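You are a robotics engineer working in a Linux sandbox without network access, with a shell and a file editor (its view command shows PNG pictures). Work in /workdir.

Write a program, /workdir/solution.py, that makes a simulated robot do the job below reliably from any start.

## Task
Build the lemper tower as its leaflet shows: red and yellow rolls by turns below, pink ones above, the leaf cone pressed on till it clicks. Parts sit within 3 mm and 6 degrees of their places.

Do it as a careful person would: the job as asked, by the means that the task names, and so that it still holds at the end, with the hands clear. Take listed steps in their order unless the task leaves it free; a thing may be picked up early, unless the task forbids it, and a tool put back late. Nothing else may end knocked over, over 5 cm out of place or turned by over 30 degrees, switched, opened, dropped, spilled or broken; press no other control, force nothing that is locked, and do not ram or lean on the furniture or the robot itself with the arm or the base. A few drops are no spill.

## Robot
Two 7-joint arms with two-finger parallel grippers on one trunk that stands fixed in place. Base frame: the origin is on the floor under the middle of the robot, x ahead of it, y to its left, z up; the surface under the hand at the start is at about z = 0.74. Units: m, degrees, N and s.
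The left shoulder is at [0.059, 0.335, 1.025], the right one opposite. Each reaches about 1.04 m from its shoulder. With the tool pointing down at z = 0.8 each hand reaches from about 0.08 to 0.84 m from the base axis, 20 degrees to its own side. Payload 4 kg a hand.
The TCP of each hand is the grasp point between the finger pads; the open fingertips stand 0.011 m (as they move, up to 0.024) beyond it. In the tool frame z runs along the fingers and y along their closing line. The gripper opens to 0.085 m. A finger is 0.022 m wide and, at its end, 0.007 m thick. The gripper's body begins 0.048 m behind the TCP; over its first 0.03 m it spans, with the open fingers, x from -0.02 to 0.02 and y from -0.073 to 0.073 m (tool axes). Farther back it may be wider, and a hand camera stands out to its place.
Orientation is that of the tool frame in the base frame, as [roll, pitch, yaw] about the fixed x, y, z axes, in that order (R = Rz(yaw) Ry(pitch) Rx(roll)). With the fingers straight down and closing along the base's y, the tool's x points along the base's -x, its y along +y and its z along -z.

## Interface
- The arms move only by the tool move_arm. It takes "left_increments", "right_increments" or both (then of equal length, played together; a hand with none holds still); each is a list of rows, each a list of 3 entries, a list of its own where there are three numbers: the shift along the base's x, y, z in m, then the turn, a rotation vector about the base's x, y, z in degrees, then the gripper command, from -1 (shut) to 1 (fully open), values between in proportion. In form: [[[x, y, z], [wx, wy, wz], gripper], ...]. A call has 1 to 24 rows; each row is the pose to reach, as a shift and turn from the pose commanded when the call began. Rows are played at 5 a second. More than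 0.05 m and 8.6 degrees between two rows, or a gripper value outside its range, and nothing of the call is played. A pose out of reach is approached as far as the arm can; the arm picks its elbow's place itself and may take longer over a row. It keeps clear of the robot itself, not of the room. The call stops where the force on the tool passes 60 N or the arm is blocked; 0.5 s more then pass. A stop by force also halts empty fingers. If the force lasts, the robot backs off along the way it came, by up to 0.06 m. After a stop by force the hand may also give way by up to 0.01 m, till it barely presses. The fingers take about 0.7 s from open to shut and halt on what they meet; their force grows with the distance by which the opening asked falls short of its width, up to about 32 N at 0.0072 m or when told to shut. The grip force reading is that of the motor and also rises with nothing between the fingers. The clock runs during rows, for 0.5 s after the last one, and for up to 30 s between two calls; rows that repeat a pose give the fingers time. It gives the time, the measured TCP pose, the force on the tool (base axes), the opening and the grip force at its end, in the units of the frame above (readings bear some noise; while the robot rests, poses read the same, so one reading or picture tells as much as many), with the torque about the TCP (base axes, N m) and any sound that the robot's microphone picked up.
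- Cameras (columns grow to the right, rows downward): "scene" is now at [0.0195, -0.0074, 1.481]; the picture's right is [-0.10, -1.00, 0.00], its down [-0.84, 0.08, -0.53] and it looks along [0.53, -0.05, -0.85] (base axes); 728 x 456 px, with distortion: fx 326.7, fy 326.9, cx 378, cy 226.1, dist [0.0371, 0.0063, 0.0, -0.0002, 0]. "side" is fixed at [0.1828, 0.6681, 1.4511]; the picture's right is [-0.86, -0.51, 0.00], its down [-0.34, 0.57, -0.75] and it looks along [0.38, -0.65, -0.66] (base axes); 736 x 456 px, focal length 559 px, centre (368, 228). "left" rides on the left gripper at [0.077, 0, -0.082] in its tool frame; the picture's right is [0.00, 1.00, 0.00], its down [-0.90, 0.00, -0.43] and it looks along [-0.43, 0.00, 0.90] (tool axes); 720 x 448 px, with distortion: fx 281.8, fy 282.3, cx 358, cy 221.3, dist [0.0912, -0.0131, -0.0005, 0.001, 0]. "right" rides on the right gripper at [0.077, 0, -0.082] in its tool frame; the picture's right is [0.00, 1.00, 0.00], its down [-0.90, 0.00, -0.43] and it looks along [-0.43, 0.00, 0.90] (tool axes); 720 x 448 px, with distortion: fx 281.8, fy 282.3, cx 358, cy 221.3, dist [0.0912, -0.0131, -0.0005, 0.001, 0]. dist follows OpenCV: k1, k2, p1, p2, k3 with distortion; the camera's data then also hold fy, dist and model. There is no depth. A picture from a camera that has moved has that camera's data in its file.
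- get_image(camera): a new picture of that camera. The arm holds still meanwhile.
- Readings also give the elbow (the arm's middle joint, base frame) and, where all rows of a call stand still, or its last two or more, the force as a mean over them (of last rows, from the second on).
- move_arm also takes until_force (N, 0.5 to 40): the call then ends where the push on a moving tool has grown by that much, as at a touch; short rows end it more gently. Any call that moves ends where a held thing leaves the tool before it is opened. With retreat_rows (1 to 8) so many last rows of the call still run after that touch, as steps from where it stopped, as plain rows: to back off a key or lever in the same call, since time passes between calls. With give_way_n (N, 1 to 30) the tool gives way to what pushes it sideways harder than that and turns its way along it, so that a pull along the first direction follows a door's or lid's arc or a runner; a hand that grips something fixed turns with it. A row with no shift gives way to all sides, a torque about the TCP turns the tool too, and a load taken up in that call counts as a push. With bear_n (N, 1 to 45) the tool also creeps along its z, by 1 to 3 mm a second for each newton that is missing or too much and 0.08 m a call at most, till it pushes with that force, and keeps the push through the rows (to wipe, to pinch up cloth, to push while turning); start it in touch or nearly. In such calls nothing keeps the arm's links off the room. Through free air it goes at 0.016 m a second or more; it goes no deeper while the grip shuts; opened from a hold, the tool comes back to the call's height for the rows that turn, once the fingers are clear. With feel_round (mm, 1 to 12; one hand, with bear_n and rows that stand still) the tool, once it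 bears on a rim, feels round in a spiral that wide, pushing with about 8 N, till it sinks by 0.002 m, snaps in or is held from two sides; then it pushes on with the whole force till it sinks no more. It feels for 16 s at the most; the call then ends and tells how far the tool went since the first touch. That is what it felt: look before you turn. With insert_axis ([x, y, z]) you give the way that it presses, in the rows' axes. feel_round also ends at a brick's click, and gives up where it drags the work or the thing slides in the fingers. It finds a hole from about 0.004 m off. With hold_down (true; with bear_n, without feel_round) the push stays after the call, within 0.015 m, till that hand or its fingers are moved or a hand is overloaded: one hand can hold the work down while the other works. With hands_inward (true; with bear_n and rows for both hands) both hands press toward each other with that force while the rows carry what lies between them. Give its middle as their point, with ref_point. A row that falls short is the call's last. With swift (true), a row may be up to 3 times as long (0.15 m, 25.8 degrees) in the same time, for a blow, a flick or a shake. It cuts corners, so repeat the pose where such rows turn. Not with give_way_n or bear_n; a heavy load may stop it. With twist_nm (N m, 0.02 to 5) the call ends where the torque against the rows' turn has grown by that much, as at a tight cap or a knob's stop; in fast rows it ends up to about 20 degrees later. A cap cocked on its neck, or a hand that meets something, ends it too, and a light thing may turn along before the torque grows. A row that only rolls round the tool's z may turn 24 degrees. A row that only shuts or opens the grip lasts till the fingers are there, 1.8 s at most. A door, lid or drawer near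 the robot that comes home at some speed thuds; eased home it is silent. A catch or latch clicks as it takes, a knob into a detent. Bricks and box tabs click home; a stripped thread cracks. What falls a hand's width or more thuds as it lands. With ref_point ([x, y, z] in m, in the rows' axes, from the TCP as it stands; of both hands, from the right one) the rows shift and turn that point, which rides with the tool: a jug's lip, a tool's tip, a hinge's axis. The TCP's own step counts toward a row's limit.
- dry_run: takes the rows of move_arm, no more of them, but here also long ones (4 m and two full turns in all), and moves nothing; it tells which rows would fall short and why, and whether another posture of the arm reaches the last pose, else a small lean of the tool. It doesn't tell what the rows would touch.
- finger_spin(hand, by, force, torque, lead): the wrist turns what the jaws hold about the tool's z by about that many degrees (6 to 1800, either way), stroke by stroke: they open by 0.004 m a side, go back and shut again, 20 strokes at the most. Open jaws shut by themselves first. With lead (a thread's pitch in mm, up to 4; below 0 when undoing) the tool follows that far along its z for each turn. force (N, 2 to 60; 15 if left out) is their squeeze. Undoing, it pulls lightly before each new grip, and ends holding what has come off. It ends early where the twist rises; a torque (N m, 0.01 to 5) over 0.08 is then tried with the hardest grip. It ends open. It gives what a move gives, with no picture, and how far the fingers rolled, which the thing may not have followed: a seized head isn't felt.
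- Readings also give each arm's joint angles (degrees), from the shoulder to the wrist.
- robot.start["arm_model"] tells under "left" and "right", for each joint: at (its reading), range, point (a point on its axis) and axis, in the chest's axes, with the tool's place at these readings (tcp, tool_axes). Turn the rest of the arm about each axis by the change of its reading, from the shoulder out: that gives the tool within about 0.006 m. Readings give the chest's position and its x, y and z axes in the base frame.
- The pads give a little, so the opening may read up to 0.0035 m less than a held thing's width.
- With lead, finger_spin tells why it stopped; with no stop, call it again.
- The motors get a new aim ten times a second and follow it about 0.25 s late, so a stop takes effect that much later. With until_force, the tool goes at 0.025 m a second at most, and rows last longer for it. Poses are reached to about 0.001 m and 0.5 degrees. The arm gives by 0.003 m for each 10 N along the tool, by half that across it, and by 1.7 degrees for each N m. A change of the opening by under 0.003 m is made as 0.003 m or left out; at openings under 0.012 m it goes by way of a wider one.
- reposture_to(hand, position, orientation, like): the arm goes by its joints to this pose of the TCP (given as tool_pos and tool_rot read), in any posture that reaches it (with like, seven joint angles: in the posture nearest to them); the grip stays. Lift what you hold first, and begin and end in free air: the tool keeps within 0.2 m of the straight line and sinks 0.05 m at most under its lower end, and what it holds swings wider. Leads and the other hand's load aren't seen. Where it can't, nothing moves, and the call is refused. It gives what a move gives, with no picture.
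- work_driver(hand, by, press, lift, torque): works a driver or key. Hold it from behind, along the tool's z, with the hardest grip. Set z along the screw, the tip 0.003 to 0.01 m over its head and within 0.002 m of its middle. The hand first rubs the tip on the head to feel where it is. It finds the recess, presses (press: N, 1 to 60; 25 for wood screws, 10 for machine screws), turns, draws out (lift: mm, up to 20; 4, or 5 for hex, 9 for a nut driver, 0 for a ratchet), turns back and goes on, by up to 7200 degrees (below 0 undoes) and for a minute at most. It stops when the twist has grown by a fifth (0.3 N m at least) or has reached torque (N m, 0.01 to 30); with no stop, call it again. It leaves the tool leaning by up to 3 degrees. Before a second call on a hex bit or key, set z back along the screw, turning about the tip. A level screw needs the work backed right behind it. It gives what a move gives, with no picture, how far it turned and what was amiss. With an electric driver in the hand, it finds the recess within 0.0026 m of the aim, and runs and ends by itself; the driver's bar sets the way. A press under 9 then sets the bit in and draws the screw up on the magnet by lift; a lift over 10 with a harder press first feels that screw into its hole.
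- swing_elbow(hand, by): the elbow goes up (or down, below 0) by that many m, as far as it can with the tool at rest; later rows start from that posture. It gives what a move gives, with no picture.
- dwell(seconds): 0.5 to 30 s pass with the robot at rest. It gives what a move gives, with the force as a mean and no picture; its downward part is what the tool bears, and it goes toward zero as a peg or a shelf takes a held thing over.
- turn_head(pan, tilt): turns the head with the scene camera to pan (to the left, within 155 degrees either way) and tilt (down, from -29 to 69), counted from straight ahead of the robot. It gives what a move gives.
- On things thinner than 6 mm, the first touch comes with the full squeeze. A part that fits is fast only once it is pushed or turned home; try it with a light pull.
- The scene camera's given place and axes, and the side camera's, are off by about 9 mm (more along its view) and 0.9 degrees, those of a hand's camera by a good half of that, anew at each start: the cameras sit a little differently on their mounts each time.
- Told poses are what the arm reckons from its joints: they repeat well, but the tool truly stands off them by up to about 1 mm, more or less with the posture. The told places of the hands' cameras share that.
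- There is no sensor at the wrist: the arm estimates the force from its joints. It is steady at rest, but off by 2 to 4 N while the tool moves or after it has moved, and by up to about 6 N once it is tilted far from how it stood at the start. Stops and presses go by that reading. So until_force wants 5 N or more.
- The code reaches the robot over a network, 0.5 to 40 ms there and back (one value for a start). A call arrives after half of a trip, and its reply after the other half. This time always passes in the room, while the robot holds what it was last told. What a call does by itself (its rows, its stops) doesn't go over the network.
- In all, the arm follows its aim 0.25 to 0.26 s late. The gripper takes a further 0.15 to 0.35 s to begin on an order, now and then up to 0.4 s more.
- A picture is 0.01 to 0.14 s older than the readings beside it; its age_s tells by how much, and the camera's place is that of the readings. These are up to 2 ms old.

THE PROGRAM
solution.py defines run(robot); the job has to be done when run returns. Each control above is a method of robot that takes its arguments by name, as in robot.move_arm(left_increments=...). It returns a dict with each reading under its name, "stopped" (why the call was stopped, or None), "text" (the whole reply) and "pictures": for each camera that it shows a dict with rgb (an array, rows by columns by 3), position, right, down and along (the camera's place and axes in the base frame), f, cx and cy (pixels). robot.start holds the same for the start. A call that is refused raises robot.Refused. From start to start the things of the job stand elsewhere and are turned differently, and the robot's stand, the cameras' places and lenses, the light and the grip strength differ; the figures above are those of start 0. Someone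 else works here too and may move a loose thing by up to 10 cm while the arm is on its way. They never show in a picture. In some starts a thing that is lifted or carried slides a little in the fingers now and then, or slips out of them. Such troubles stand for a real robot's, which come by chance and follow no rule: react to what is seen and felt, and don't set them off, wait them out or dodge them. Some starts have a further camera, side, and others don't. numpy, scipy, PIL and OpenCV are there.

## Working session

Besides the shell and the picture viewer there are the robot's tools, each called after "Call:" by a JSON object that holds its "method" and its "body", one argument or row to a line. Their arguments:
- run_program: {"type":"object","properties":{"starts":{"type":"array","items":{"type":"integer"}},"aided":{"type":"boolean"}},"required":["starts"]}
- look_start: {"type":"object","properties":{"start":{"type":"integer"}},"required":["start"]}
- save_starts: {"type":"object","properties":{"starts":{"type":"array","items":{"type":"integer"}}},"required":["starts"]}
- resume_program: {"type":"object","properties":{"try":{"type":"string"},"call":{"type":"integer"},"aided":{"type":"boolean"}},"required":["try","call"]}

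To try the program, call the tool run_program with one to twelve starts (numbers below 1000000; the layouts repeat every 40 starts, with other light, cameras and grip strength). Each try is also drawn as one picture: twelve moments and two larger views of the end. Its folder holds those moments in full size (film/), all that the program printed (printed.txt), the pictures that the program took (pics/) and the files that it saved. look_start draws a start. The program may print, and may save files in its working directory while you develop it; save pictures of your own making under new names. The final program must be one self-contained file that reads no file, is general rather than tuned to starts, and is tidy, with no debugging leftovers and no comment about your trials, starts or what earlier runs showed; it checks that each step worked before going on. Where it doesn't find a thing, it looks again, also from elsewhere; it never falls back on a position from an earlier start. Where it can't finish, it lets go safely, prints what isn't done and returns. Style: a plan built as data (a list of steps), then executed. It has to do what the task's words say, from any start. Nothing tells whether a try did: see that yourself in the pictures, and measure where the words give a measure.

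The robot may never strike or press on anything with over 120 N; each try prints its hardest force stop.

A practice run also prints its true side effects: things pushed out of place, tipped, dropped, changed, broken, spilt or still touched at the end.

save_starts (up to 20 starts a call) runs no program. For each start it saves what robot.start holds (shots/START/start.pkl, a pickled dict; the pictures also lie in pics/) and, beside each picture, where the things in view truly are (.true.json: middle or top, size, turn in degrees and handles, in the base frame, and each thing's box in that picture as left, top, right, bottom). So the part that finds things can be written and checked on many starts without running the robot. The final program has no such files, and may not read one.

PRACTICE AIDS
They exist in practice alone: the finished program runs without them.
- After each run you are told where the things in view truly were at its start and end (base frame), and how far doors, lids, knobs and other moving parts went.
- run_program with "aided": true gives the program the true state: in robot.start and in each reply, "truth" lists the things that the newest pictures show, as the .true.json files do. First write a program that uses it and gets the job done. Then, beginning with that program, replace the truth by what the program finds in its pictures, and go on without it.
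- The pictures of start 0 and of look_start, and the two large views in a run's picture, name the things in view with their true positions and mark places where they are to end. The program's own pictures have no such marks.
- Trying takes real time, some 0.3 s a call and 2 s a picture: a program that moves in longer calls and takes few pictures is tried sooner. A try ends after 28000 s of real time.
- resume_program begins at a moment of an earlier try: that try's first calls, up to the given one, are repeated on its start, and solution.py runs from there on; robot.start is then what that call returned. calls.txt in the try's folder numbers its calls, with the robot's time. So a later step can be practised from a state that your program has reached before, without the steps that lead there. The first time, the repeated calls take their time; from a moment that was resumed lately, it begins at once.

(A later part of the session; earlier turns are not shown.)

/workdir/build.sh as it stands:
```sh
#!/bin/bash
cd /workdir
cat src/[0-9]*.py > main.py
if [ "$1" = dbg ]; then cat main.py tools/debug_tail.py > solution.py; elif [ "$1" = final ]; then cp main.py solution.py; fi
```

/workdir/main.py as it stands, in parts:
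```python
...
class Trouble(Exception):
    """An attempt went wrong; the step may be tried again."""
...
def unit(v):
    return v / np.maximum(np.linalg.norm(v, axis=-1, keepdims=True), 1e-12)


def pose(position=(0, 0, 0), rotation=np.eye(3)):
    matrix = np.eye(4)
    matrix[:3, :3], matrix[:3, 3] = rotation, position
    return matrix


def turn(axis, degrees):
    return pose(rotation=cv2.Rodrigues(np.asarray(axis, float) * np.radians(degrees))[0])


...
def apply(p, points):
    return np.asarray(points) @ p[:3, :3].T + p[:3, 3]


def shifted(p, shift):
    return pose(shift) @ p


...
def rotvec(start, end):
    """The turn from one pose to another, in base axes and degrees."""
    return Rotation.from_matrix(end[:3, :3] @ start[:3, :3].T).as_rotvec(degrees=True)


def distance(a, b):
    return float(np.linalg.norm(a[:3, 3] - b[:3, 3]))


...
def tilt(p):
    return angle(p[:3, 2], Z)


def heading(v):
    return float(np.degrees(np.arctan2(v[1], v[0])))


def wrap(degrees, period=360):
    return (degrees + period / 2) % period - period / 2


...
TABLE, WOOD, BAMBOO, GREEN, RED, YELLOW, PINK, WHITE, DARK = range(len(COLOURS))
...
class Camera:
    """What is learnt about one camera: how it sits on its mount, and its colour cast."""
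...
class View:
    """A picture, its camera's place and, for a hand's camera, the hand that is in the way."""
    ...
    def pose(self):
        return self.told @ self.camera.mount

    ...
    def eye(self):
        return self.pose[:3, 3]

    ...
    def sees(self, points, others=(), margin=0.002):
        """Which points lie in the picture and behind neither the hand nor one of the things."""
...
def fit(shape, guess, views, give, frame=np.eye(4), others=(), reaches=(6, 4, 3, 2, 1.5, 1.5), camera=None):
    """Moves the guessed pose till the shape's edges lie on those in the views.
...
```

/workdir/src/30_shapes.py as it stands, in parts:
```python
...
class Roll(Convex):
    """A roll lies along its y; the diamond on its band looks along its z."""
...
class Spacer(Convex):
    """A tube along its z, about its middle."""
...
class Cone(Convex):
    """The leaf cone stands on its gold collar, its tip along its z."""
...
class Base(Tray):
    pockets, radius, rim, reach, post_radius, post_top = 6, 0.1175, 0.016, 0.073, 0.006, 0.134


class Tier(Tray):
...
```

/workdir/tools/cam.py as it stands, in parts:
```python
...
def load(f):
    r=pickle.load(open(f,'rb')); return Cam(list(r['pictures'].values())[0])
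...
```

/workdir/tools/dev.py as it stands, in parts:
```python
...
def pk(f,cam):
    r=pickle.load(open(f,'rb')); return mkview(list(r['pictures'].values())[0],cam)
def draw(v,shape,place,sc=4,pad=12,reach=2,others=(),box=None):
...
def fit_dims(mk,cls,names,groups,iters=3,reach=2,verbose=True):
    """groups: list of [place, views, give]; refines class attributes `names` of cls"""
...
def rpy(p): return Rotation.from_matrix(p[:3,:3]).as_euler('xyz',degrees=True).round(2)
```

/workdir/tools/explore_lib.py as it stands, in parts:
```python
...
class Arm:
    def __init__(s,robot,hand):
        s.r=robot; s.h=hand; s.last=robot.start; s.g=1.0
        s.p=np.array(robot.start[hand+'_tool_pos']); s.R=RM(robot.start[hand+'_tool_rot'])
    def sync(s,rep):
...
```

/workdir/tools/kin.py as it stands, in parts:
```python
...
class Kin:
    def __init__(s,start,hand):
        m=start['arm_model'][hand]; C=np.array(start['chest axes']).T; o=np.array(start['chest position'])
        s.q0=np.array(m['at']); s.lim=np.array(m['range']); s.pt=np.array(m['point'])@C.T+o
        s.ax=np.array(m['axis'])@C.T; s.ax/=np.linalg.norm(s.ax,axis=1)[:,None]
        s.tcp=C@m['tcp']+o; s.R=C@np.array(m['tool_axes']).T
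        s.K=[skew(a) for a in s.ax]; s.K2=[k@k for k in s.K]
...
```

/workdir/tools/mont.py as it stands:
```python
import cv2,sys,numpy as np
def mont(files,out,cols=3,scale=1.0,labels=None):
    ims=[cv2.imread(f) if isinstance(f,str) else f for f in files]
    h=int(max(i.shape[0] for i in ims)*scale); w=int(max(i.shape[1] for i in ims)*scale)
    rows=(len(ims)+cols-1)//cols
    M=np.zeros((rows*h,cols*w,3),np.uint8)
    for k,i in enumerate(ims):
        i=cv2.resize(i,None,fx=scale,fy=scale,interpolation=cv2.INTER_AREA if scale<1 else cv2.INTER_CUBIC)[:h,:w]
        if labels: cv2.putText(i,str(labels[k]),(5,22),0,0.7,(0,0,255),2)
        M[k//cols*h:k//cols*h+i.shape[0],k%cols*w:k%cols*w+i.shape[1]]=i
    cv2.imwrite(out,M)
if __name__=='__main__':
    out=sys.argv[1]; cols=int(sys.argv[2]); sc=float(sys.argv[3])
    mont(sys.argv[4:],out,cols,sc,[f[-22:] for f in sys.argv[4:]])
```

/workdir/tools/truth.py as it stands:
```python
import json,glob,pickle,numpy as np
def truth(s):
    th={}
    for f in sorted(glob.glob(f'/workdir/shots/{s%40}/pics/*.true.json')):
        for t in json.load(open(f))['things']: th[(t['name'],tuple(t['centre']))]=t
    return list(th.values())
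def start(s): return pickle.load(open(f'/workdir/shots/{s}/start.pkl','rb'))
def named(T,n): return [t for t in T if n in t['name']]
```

View /workdir/view/a.png

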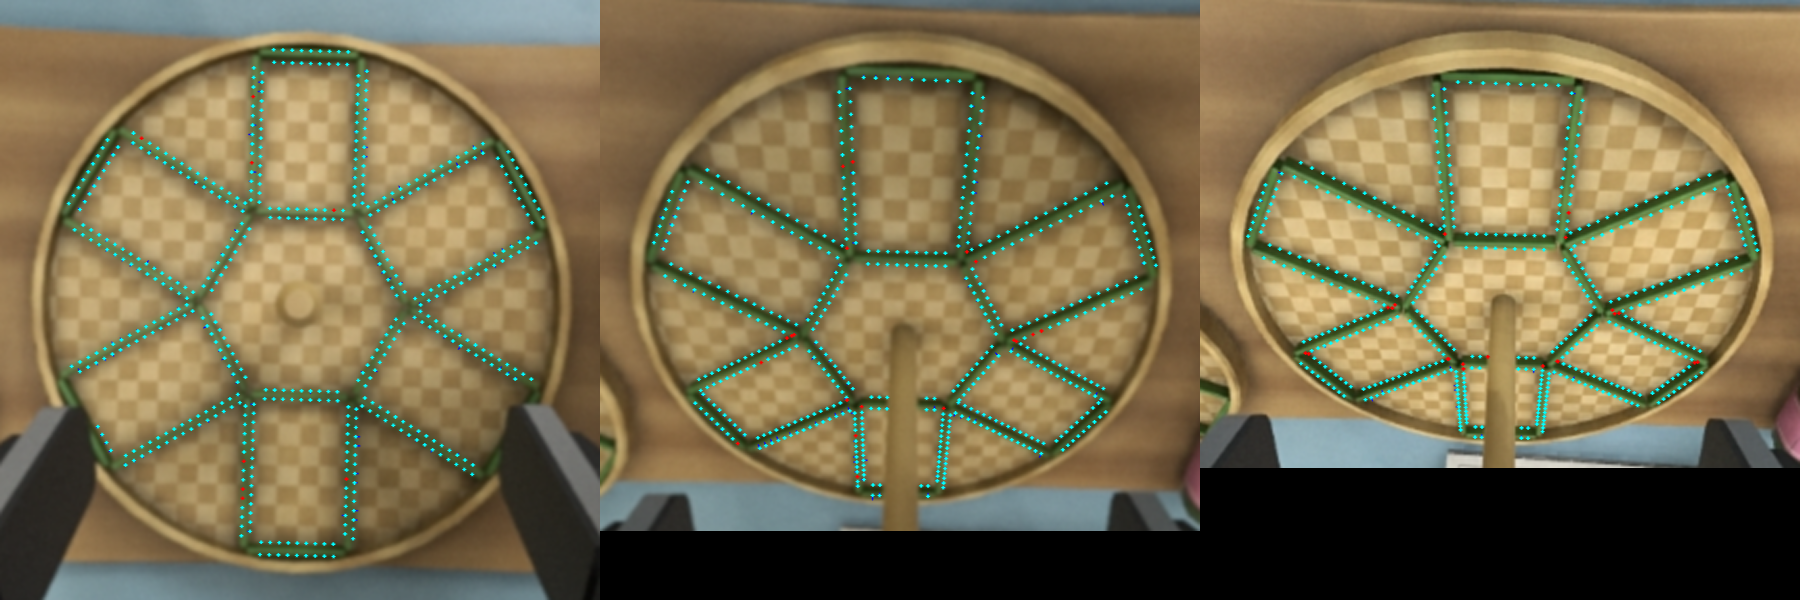

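```bash
cd /workdir; sed -i 's/floor, fence, wall, half_width, half_length = .*/floor, fence, wall, half_width, half_length = 0.0128, 0.018, 0.0032, 0.02265, 0.03355/; s/= 6, 0.1175, 0.016, 0.073,/= 6, 0.1175, 0.021, 0.0734,/' src/30_shapes.py; ./build.sh
cat > tools/dims2.py <<'E'
import sys; sys.path.insert(0,'tools')
from dev import *
import glob
cl,cr=Camera(),Camera(); cl.mount,cr.mount=pickle.load(open('view/mount0.pkl','rb'))
A='runs/003_start0/';B='runs/004_start0/'
g=lambda *p:sum([sorted(glob.glob(x)) for x in p],[])
T=truth(0); ims=[]
VL=[pk(f,cl) for f in g(A+'base*.pkl',A+'roll*.pkl',B+'Lroll*.pkl',B+'Lbase[0-3].pkl')]
R=[(dict(r=RED,y=YELLOW,p=PINK)[t['name'][0]],pose(t['centre'])@turn(Z,t['yaw'])) for t in named(T,'roll') if t['tilt']==0]
Th=namedtuple('Th','shape pose')
import dev
fe=M.find_edges
for col in (RED,PINK):
    G=[]
    for c,p in R:
        if c!=col: continue
        oth=[Th(Roll(c2),p2) for c2,p2 in R if p2 is not p]
        V=[v for v in VL if np.linalg.norm(v.eye-p[:3,3])<0.3 and v.sees(apply(p,Roll(c).corners),oth).mean()>0.9]
        if len(V)<2: continue
        q,s=fit(Roll(c),p,V,(.005,.005,.005,3,3,3),others=oth); G.append([q,V,(1,1,1,1,1,1)]); print(len(V),(q-p)[:3,3]*1000,rotvec(p,q),s)
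    fit_dims(lambda:Roll(col),Roll,['width','height','squareness','band',('diamond',0),('diamond',1),'leaf','shoulder','end','end_scale'],G,3)
    print([(x[0][:3,3],rpy(x[0])) for x in G])
    ims+=[draw(v,Roll(col),G[0][0],box=400) for v in sorted(G[0][1],key=lambda v:np.linalg.norm(v.eye-G[0][0][:3,3]))[:2]]
V=[pk(f,cr) for f in g(A+'tier*.pkl',B+'Rtier*.pkl')]
Tier.floor=0.007;Tier.fence=0.015
p=pose([0.517,-0.326,0.749])@turn(Z,83+90)
p,s=fit(Tier(),p,V,(.005,.005,.005,.01,.01,3)); G=[[p,V,(1,1,1,0,0,1)]]; print(s)
fit_dims(Tier,Tier,['floor','wall','half_width','half_length','reach'],G,4); print(G[0][0][:3,3],rpy(G[0][0]),Tier.fence)
ims+=[draw(v,Tier(),G[0][0],box=400) for v in V[1:3]]
V=[pk(f,cr) for f in g(A+'cone*.pkl',A+'tier*.pkl',A+'sp0.pkl',B+'Rcone*.pkl')]
r=turn(Z,-55)@turn(Y,108); p=pose([0.559,-0.486,0.762]-r[:3,2]*0.0375)@r
p,s=fit(Cone(),p,V,(.005,.005,.005,10,10,10),reaches=(15,10,8,6,4,3,2,2)); G=[[p,V,(1,1,1,1,1,1)]]; print(s)
fit_dims(Cone,Cone,['radius','collar','leaf','length','bore'],G,4); p=G[0][0]; print(apply(p,[0,0,.0375]),tilt(p),heading(p[:3,2]))
ims+=[draw(v,Cone(),p,box=400) for v in (V[0],V[1],V[-1])]
V=[pk(f,cr) for f in g(A+'sp0.pkl',B+'Rsp*.pkl',B+'Rcone*.pkl')]
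p=pose([0.39,-0.504,0.778])
p,s=fit(Spacer(),p,V,(.005,.005,.005,.1,.1,.1)); G=[[p,V,(1,1,1,0,0,0)]]; print(s)
fit_dims(Spacer,Spacer,['radius','length','bore'],G,4); p=G[0][0]; print(p[:3,3])
ims+=[draw(v,Spacer(),p,box=400) for v in V[:3]]
mont(ims,'view/a.png',6,0.8)
E
python3 tools/dims2.py
```

```text
5 [ 1.5969  0.8032 -0.2682] [-0.1077  0.8502  0.6323] 0.28865524636917284
Roll {'width': 0.04003, 'height': 0.03337, 'squareness': 3.32655, 'band': 0.01659, ('diamond', 0): 0.01172, ('diamond', 1): 0.00742, 'leaf': 0.92618, 'shoulder': 0.02898, 'end': 0.03162, 'end_scale': 0.69637} med|r| 0.443
[(array([0.3978, 0.0986, 0.7645]), array([ -1.39,   0.65, -88.69]))]
4 [ 0.41   -1.6614  1.559 ] [ 1.1863 -0.1152  0.4678] 0.5716206065983584
2 [0.4538 1.3928 0.0481] [-0.0926 -1.1921 -0.7078] 0.4178430093494522
Roll {'width': 0.04113, 'height': 0.03476, 'squareness': 2.94556, 'band': 0.01673, ('diamond', 0): 0.01181, ('diamond', 1): 0.00815, 'leaf': 0.90911, 'shoulder': 0.02955, 'end': 0.03095, 'end_scale': 0.63388} med|r| 0.375
[(array([0.3699, 0.2728, 0.7669]), array([ 0.75, -0.34, 29.2 ])), (array([0.4809, 0.1807, 0.7654]), array([  1.43,   0.25, -96.87]))]
0.6559591331307758
Tier {'floor': 0.00907, 'wall': 0.0027, 'half_width': 0.02267, 'half_length': 0.03344, 'reach': 0.04882} med|r| 0.384
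[ 0.518  -0.3261  0.7478] [  0.    -0.   173.47] 0.015
0.392078016877407
Cone {'radius': 0.01937, 'collar': 0.01831, 'leaf': 0.0198, 'length': 0.07549, 'bore': 0.00657} med|r| 0.392
[ 0.5592 -0.4854  0.7623] 107.02104023849873 -69.71936377556577
0.6596609735472203
Spacer {'radius': 0.01266, 'length': 0.05636, 'bore': 0.00646} med|r| 0.408
[ 0.3899 -0.504   0.779 ]
```

View /workdir/view/a.png

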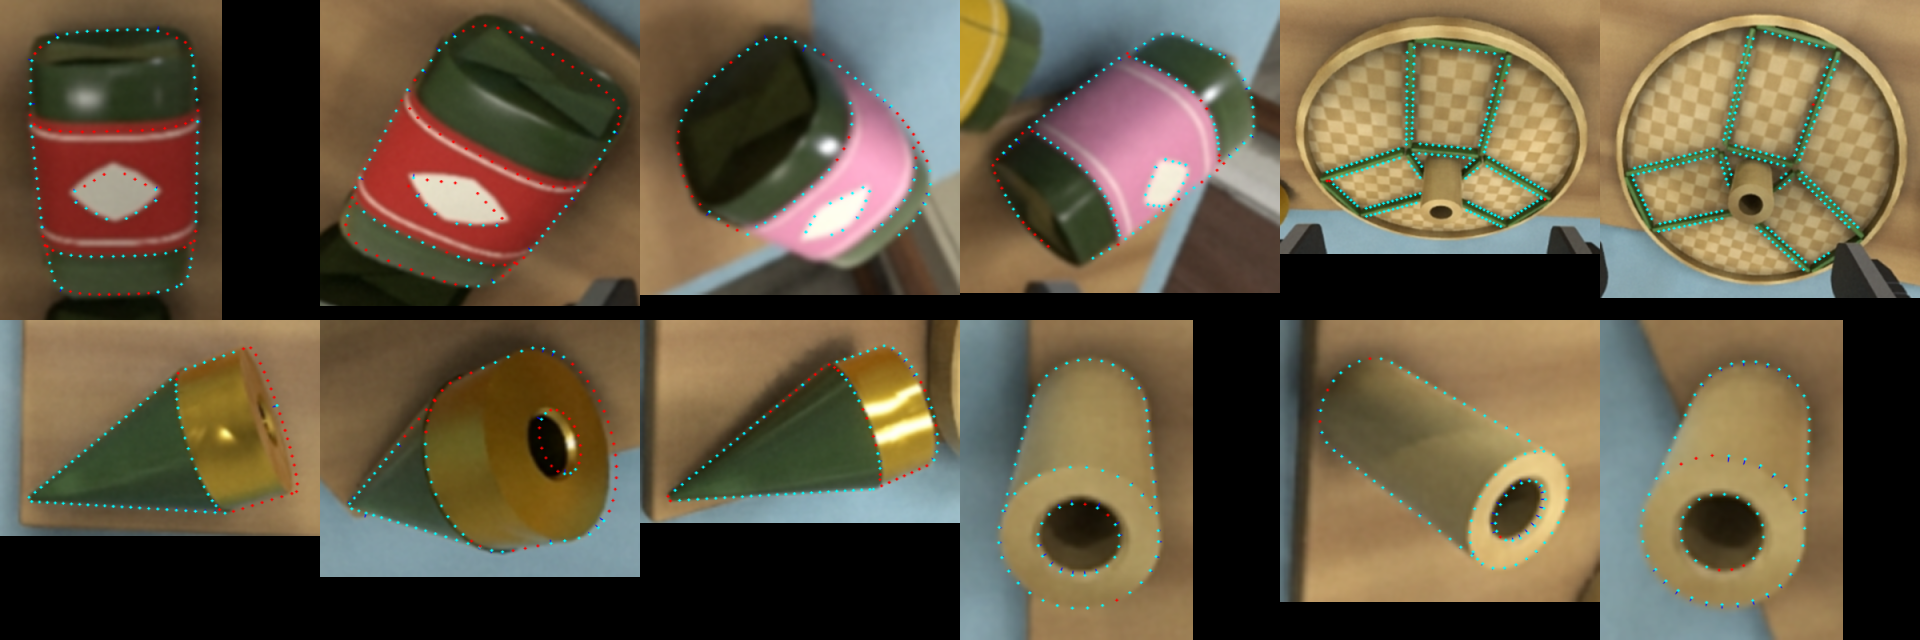

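```bash
cd /workdir
cat > src/50_arm.py <<'E'
# -------------------------------------------------------------------------------------- arms

DOWN = pose(rotation=np.diag([-1.0, 1, -1]))
LENS = np.array([0.077, 0, -0.082])
GAZE = np.array([-0.4315, 0, 0.9021])
SWIVELS = np.arange(-45, 76, 10.0)
OPEN = 0.085


def between(start, end, share):
    step = turn(rotvec(start, end), share)[:3, :3]
    return pose(start[:3, 3] + share * (end[:3, 3] - start[:3, 3]), step @ start[:3, :3])


def subdivide(start, waypoints, step, degrees, ease=False):
    """Poses along the straight legs through the waypoints, no farther apart than step and degrees."""
    poses = []
    for end in waypoints:
        size = max(distance(start, end) / step, np.linalg.norm(rotvec(start, end)) / degrees, 0.01)
        if ease and size > 1:
            paces = np.r_[0.4, np.ones(int(np.ceil(size - 0.8))), 0.4]
        else:
            paces = np.ones(int(np.ceil(size)))
        poses += [between(start, end, share) for share in np.cumsum(paces) / paces.sum()]
        start = end
    return poses


def zyz(matrices):
    """The z, y, z angles of rotations, with a positive middle one."""
    m = matrices
    return np.degrees(np.stack([np.arctan2(m[:, 1, 2], m[:, 0, 2]), np.arccos(np.clip(m[:, 2, 2], -1, 1)),
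                                np.arctan2(m[:, 2, 1], -m[:, 2, 0])], 1))


class Kinematics:
    """One arm's joints: which postures reach a pose, and how a straight move changes them."""

    def __init__(self, start, side):
        model = start["arm_model"][side]
        chest = pose(start["chest position"], np.array(start["chest axes"]).T)
        self.rest, self.limits = np.array(model["at"]), np.array(model["range"])
        self.points = apply(chest, model["point"])
        self.axes = unit(np.array(model["axis"]) @ chest[:3, :3].T)
        self.tool = chest @ pose(model["tcp"], np.array(model["tool_axes"]).T)
        self.outward = 1 if side == "left" else -1
        tool, points, axes = self.forward(np.zeros(7))
        self.shoulder = np.r_[points[0, :2], points[1, 2]]
        self.upper, self.fore, self.hand = np.diff([points[1, 2], points[3, 2], points[5, 2], tool[2, 3]])
        self.signs = np.sign(axes.sum(1))
        self.upright = tool[:3, :3]

    def forward(self, joints):
        """The tool's pose, and the joints' points and axes."""
        chain, points, axes = np.eye(4), [], []
        for point, axis, change in zip(self.points, self.axes, joints - self.rest):
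            points.append(chain[:3, :3] @ point + chain[:3, 3])
            axes.append(chain[:3, :3] @ axis)
            link = turn(axis, change)
            link[:3, 3] = point - link[:3, :3] @ point
            chain = chain @ link
        return chain @ self.tool, np.array(points), np.array(axes)

    def postures(self, tool):
        """Near enough, the joints for this pose at each of the elbow's swivels; none if too far."""
        line = tool[:3, 3] - self.hand * tool[:3, 2] - self.shoulder
        span = np.linalg.norm(line)
        cosine = (self.upper ** 2 + span ** 2 - self.fore ** 2) / (2 * self.upper * span)
        if cosine >= 1:
            return np.zeros((0, 7))
        out = unit(np.cross(Z, line))
        swivel = np.radians(SWIVELS)[:, None] * self.outward
        lift = np.cos(swivel) * np.cross(line / span, out) + np.sin(swivel) * out
        upper = cosine * line / span + np.sqrt(1 - cosine ** 2) * lift
        fore = unit(line - self.upper * upper)
        hinge = unit(np.cross(upper, fore)) * self.signs[3]
        first, second = (np.stack([np.cross(hinge, link), hinge, link], -1) for link in (upper, fore))
        bend = np.degrees(np.arccos((upper * fore).sum(1))) * self.signs[3]
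        shoulder, wrist = zyz(first), zyz(second.transpose(0, 2, 1) @ tool[:3, :3] @ self.upright.T)
        for angles, sign in ((shoulder, self.signs[1]), (wrist, self.signs[5])):
            if sign < 0:
                angles[:] = angles * (1, -1, 1) + (180, 0, 180)
        return wrap(np.c_[shoulder, bend, wrist] * self.signs)

    def strain(self, joints):
        """How awkward postures are: about 1 is fine, 10 or more will not do."""
        margin = np.minimum(joints - self.limits[:, 0], self.limits[:, 1] - joints)
        near_limit = (np.maximum(0, 1 - margin / [30, 30, 30, 22, 30, 18, 25]) ** 2).sum(-1)
        low_elbow = np.maximum(0, np.abs(joints[..., 1]) - 65) / 20
        wrist_in_line = np.maximum(0, 1 - np.abs(joints[..., 5]) / 25)
        askew = (joints[..., 2] + 30) / 75
        return 16 * near_limit + low_elbow ** 2 + 12 * wrist_in_line ** 2 + askew ** 2

    def ease(self, tool):
        """The least strain with which the pose is reached."""
        return float(self.strain(self.postures(tool)).min(initial=np.inf))

    def follow(self, joints, waypoints):
        """The worst strain and the last posture of a straight move through the waypoints."""
        joints, worst = np.array(joints, float), 0.0
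        tool, points, axes = self.forward(joints)
        for aim in subdivide(tool, waypoints, 0.06, 15):
            for _ in range(6):
                gap = np.r_[aim[:3, 3] - tool[:3, 3], 0.3 * np.radians(rotvec(tool, aim))]
                if np.abs(gap).max() < 0.001:
                    break
                slopes = np.r_[np.cross(axes, tool[:3, 3] - points).T, 0.3 * axes.T]
                joints += np.degrees(slopes.T @ np.linalg.solve(slopes @ slopes.T + 2e-5 * np.eye(6), gap))
                tool, points, axes = self.forward(joints)
            else:
                return np.inf, joints
            worst = max(worst, float(self.strain(joints)))
            if worst > 30:
                return np.inf, joints
        return worst, joints


class Arm:
    """One arm with its gripper and its camera."""

    def __init__(self, robot, side):
        self.robot, self.side = robot, side
        self.kinematics, self.camera = Kinematics(robot.start, side), Camera()
        self.grip = OPEN
        self.calibrated = False
        self.take(robot.start)

    def take(self, reply):
        """Keeps the readings of a reply."""
        def reading(name):
            return np.array(reply[f"{self.side}_{name}"], float)
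        self.reply = reply
        self.tool = pose(reading("tool_pos"), Rotation.from_euler("xyz", reading("tool_rot"), True).as_matrix())
        self.joints, self.force, self.opening = reading("joint angles"), reading("force"), float(reading("opening"))
        return reply

    def rows(self, poses):
        grip = float(np.clip(2 * self.grip / OPEN - 1, -1, 1))
        return [[(p[:3, 3] - self.tool[:3, 3]).tolist(), rotvec(self.tool, p).tolist(), grip] for p in poses]

    def play(self, poses, **options):
        return self.take(self.robot.move_arm(**{f"{self.side}_increments": self.rows(poses)}, **options))

    def move(self, *waypoints, step=0.04, **options):
        """Goes straight through the waypoints; returns why it was stopped, or None."""
        poses = subdivide(self.tool, waypoints, step, 7.5, ease=True) + [waypoints[-1]]
        while poses:
            count = int(np.ceil(len(poses) / np.ceil(len(poses) / 22)))
            stopped = self.play(poses[:count], **options)["stopped"]
            if stopped:
                return stopped
            if distance(self.tool, poses[count - 1]) > 0.006 or np.linalg.norm(rotvec(self.tool, poses[count - 1])) > 2:
                return "fell short of the pose"
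            poses = poses[count:]
        return None

    def go(self, *waypoints, **options):
        """Like move, for a way that has to be free."""
        stopped = self.move(*waypoints, **options)
        if stopped:
            raise Trouble(f"the {self.side} arm: {stopped}")

    def settle(self, target):
        """Takes up what is left of the gap to a pose that was just gone to."""
        if distance(self.tool, target) > 0.0003 or np.linalg.norm(rotvec(self.tool, target)) > 0.25:
            self.go(target)

    def set_grip(self, opening):
        self.grip = opening
        self.play([self.tool] * 4)

    def reposture(self, target, joints):
        angles = Rotation.from_matrix(target[:3, :3]).as_euler("xyz", degrees=True)
        try:
            self.take(self.robot.reposture_to(hand=self.side, position=target[:3, 3].tolist(),
                                              orientation=angles.tolist(), like=joints.tolist()))
        except self.robot.Refused:
            return False
        return distance(self.tool, target) < 0.01

    def look(self):
        picture = self.robot.get_image(camera=self.side)["pictures"][self.side]
        return View(picture, self.camera, self.tool, self.opening)


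def gaze_at(point, yaw, pitch, away):
    """The tool's pose for a look at the point from that far away; at pitch 25 it is straight down."""
    tool = turn(Z, yaw) @ turn(Y, pitch) @ DOWN
    return shifted(tool, point - tool[:3, :3] @ (LENS + away * GAZE))


E
./build.sh; python3 - <<'E'
import sys,time; sys.path.insert(0,'tools')
from dev import *
np.set_printoptions(precision=0)
for s in range(40):
    st=start(s)
    for h in ('left','right'):
        k=Kinematics(st,h); q=np.array(st[h+'_joint angles'])
        if s==0:
            print(k.signs,k.upper,k.fore,k.hand,k.shoulder*1000); Q=k.postures(k.tool); print(np.c_[Q,k.strain(Q)*10,[1000*distance(k.forward(x)[0],k.tool) for x in Q]][::3])
            t=time.time(); print(k.follow(q,[shifted(k.tool,(0.1,-0.1,-0.2))@turn(Z,60*k.outward)]),time.time()-t); t=time.time(); k.ease(k.tool); print(time.time()-t)
        if q[1]<5 or q[5]<20 or abs(q[4])>90 or k.strain(q)>4: print(s,h,q,round(k.strain(q),1),st[h+'_tool_pos'])
E
```

```text
[-1.  1.  1.  1.  1.  1.  1.] 0.42075310928432064 0.31430443111348305 0.3094999983652429 [  60.  330. 1025.]
[[  56.   38.   73.   82.  -36.   87. -165.   74.   15.]
 [  37.   25.   31.   82.  -13.   77.  175.  166.    7.]
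 [  -4.   25.  -31.   82.   13.   77.  152.    1.    7.]
 [ -23.   38.  -73.   82.   36.   87.  132.    3.   15.]
 [ -25.   54.  -99.   82.   55.  102.  116.   14.   19.]]
(inf, array([  3.,  57., -43.,  69.,  39.,  67., 193.])) 0.00420069694519043
0.0003523826599121094
[ 1.  1. -1.  1. -1.  1. -1.] 0.4207282539018502 0.31439832757363995 0.3095002944343024 [  60. -330. 1025.]
[[  76.   32.   88.   90.  -32.   89. -168.  106.   17.]
 [  59.   15.   48.   90.  -11.   80.  170.  112.   10.]
 [ -14.   15.  -48.   90.   11.   80.  146.    1.   10.]
 [ -31.   32.  -88.   90.   32.   89.  123.    6.   17.]
 [ -27.   49. -109.   90.   48.  105.  105.   26.   20.]]
(inf, array([-27.,  41., -59.,  97.,  38.,  65., 185.])) 0.0032384395599365234
0.00033736228942871094
7 left [   9.   16.   28.   80.   -7.   86. -162.] 4.3 [0.4767, 0.4079, 1.0944]
13 left [  21.   22.   37.   81.  -13.   81. -164.] 5.7 [0.5143, 0.3591, 1.0545]
25 left [124. -40.  77.  90.  40.  98. 135.] 2.0 [0.4376, 0.3229, 1.0884]
31 left [  16.   20.   33.   84.  -11.   79. -163.] 4.9 [0.4968, 0.3832, 1.0513]
37 left [121. -44.  78.  92.  44.  97. 139.] 2.1 [0.4506, 0.3652, 1.0649]
```

```bash
cd /workdir && cat build.sh && ls -la . src tools view runs && cat src/10_head.py
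```

```text
#!/bin/bash
cd /workdir
cat src/[0-9]*.py > main.py
if [ "$1" = dbg ]; then cat main.py tools/debug_tail.py > solution.py; elif [ "$1" = final ]; then cp main.py solution.py; fi
.:
total 88
drwxr-xr-x  9 agent agent  4096 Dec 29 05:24 .
drwxr-xr-x 22 root  root   4096 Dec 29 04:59 ..
-rwxr-xr-x  1 agent agent   178 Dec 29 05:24 build.sh
-rw-r--r--  1 agent agent 34498 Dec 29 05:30 main.py
drwxr-xr-x  2 agent agent  4096 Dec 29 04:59 pics
drwxr-xr-x  4 agent agent  4096 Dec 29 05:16 runs
drwxr-xr-x 42 agent agent  4096 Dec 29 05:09 shots
-rw-r--r--  1 agent agent  4059 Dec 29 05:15 solution.py
drwxr-xr-x  2 agent agent  4096 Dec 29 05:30 src
drwxr-xr-x  3 agent agent  4096 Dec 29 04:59 start0
drwxr-xr-x  2 agent agent  4096 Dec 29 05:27 tools
drwxr-xr-x  2 agent agent  4096 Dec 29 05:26 view

runs:
total 16
drwxr-xr-x 4 agent agent 4096 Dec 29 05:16 .
drwxr-xr-x 9 agent agent 4096 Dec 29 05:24 ..
drwxr-xr-x 4 agent agent 4096 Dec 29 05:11 003_start0
drwxr-xr-x 4 agent agent 4096 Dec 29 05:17 004_start0

src:
total 56
drwxr-xr-x 2 agent agent  4096 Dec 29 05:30 .
drwxr-xr-x 9 agent agent  4096 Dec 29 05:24 ..
-rw-r--r-- 1 agent agent  4417 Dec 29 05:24 10_head.py
-rw-r--r-- 1 agent agent  5368 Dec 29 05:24 20_view.py
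-rw-r--r-- 1 agent agent 11030 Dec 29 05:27 30_shapes.py
-rw-r--r-- 1 agent agent  4782 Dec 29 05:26 40_fit.py
-rw-r--r-- 1 agent agent  8901 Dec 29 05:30 50_arm.py

tools:
total 44
drwxr-xr-x 2 agent agent 4096 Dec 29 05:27 .
drwxr-xr-x 9 agent agent 4096 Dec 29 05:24 ..
-rw-r--r-- 1 agent agent 1525 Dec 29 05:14 cam.py
-rw-r--r-- 1 agent agent 3693 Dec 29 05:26 dev.py
-rw-r--r-- 1 agent agent 1029 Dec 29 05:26 dims1.py
-rw-r--r-- 1 agent agent 2455 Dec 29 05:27 dims2.py
-rw-r--r-- 1 agent agent 1928 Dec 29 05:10 explore_lib.py
-rw-r--r-- 1 agent agent 1254 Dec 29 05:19 kin.py
-rw-r--r-- 1 agent agent  783 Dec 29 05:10 mont.py
-rw-r--r-- 1 agent agent  508 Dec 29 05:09 summ.py
-rw-r--r-- 1 agent agent  381 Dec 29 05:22 truth.py

view:
total 19268
drwxr-xr-x 2 agent agent    4096 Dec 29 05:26 .
drwxr-xr-x 9 agent agent    4096 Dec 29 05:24 ..
-rw-r--r-- 1 agent agent 1177347 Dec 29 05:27 a.png
-rw-r--r-- 1 agent agent 1093668 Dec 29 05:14 b.png
-rw-r--r-- 1 agent agent  778513 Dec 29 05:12 c.png
-rw-r--r-- 1 agent agent 1082936 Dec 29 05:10 leaf0.png
-rw-r--r-- 1 agent agent     440 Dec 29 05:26 mount0.pkl
-rw-r--r-- 1 agent agent 3526739 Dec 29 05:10 sc0.png
-rw-r--r-- 1 agent agent 3409767 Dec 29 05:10 sc18.png
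-rw-r--r-- 1 agent agent 3486120 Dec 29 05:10 sc27.png
-rw-r--r-- 1 agent agent 1651108 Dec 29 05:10 sc36.png
-rw-r--r-- 1 agent agent 3423626 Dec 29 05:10 sc9.png
-rw-r--r-- 1 agent agent   58519 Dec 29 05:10 summ.txt
"""Builds the lemper tower: red and yellow rolls by turns on the base, the spacer, the upper
tier, pink rolls over the yellow ones, and the leaf cone pressed on till it clicks.

The parts are found by fitting their known shapes to the hand cameras' pictures. Lengths are in
metres, angles in degrees, and poses are 4 x 4 matrices in the robot's base frame.
"""
from collections import namedtuple
from dataclasses import dataclass, field
from itertools import product

import cv2
import numpy as np
from scipy import ndimage
from scipy.spatial.transform import Rotation

TABLE_Z = 0.740
BOARD_Z = 0.749
BOARD_SIZE = (0.245, 0.860)
WORK_AREA = ((0.10, 1.00), (-0.84, 0.84))

X, Y, Z = np.eye(3)


class Trouble(Exception):
    """An attempt went wrong; the step may be tried again."""


# ---------------------------------------------------------------------------------- geometry

def unit(v):
    return v / np.maximum(np.linalg.norm(v, axis=-1, keepdims=True), 1e-12)


def pose(position=(0, 0, 0), rotation=np.eye(3)):
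    matrix = np.eye(4)
    matrix[:3, :3], matrix[:3, 3] = rotation, position
    return matrix


def turn(axis, degrees):
    return pose(rotation=cv2.Rodrigues(np.asarray(axis, float) * np.radians(degrees))[0])


def twist(step):
    """The pose for a shift and a rotation vector in radians."""
    return pose(step[:3], cv2.Rodrigues(np.array(step[3:], float))[0])


def inverse(p):
    return pose(-p[:3, :3].T @ p[:3, 3], p[:3, :3].T)


def apply(p, points):
    return np.asarray(points) @ p[:3, :3].T + p[:3, 3]


def shifted(p, shift):
    return pose(shift) @ p


def turned(p, axis, degrees, pivot=None):
    """The pose turned about an axis of the base frame through the pivot (its own origin)."""
    pivot = p[:3, 3] if pivot is None else np.asarray(pivot)
    return pose(pivot) @ turn(axis, degrees) @ pose(-pivot) @ p


def rotvec(start, end):
    """The turn from one pose to another, in base axes and degrees."""
    return Rotation.from_matrix(end[:3, :3] @ start[:3, :3].T).as_rotvec(degrees=True)


def distance(a, b):
    return float(np.linalg.norm(a[:3, 3] - b[:3, 3]))


def angle(u, v):
    return float(np.degrees(np.arccos(np.clip(unit(u) @ unit(v), -1, 1))))


def tilt(p):
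    return angle(p[:3, 2], Z)


def heading(v):
    return float(np.degrees(np.arctan2(v[1], v[0])))


def wrap(degrees, period=360):
    return (degrees + period / 2) % period - period / 2


def ramp(value, low, high):
    return np.clip((value - low) / (high - low), 0, 1)


def spokes(count):
    a = (np.arange(count) + 0.5) * 2 * np.pi / count
    return np.c_[np.cos(a), np.sin(a), np.zeros(count)]


def box_points(low, high, step):
    """Points on the faces of a box."""
    axes = [np.linspace(a, b, max(2, int(np.ceil((b - a) / step)) + 1)) for a, b in zip(low, high)]
    grid = np.stack(np.meshgrid(*axes), -1).reshape(-1, 3)
    return grid[(np.isclose(grid, low) | np.isclose(grid, high)).any(1)]


def behind_boxes(eye, points, boxes):
    """Which points a box, given by two corners, hides from the eye."""
    boxes = np.asarray(boxes)
    rays = points - eye
    rays = np.where(np.abs(rays) < 1e-9, 1e-9, rays)
    t = (boxes[:, :, None, :] - eye) / rays
    near, far = t.min(1).max(-1), t.max(1).min(-1)
    return ((near < far) & (near < 1) & (far > 0)).any(0)


def gripper_boxes(opening):
    """The hand's outline as boxes in the tool frame; the first two are the finger pads."""
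    half = opening / 2
    tip = np.interp(opening, [0, 0.025, 0.046, 0.065, 0.085], [0.024, 0.0235, 0.0215, 0.0175, 0.011])
    finger = [((-0.011, half, tip - 0.0375), (0.011, half + 0.0075, tip)),
              ((-0.014, half + 0.002, tip - 0.045), (0.014, half + 0.016, tip - 0.031)),
              ((-0.019, half - 0.002, tip - 0.060), (0.019, half + 0.031, tip - 0.040)),
              ((-0.020, 0.0, -0.095), (0.020, 0.073, -0.048))]
    boxes = []
    for (x0, y0, z0), (x1, y1, z1) in finger:
        boxes += [((x0, y0, z0), (x1, y1, z1)), ((x0, -y1, z0), (x1, -y0, z1))]
    return np.array(boxes + [((-0.054, -0.018, -0.120), (-0.030, 0.018, -0.084)),
                             ((-0.038, -0.038, -0.150), (0.038, 0.038, -0.097)),
                             ((0.062, -0.015, -0.115), (0.099, 0.015, -0.083)),
                             ((0.0, -0.046, -0.175), (0.086, 0.046, -0.146)),
                             ((-0.046, -0.046, -0.360), (0.046, 0.046, -0.150))])
```

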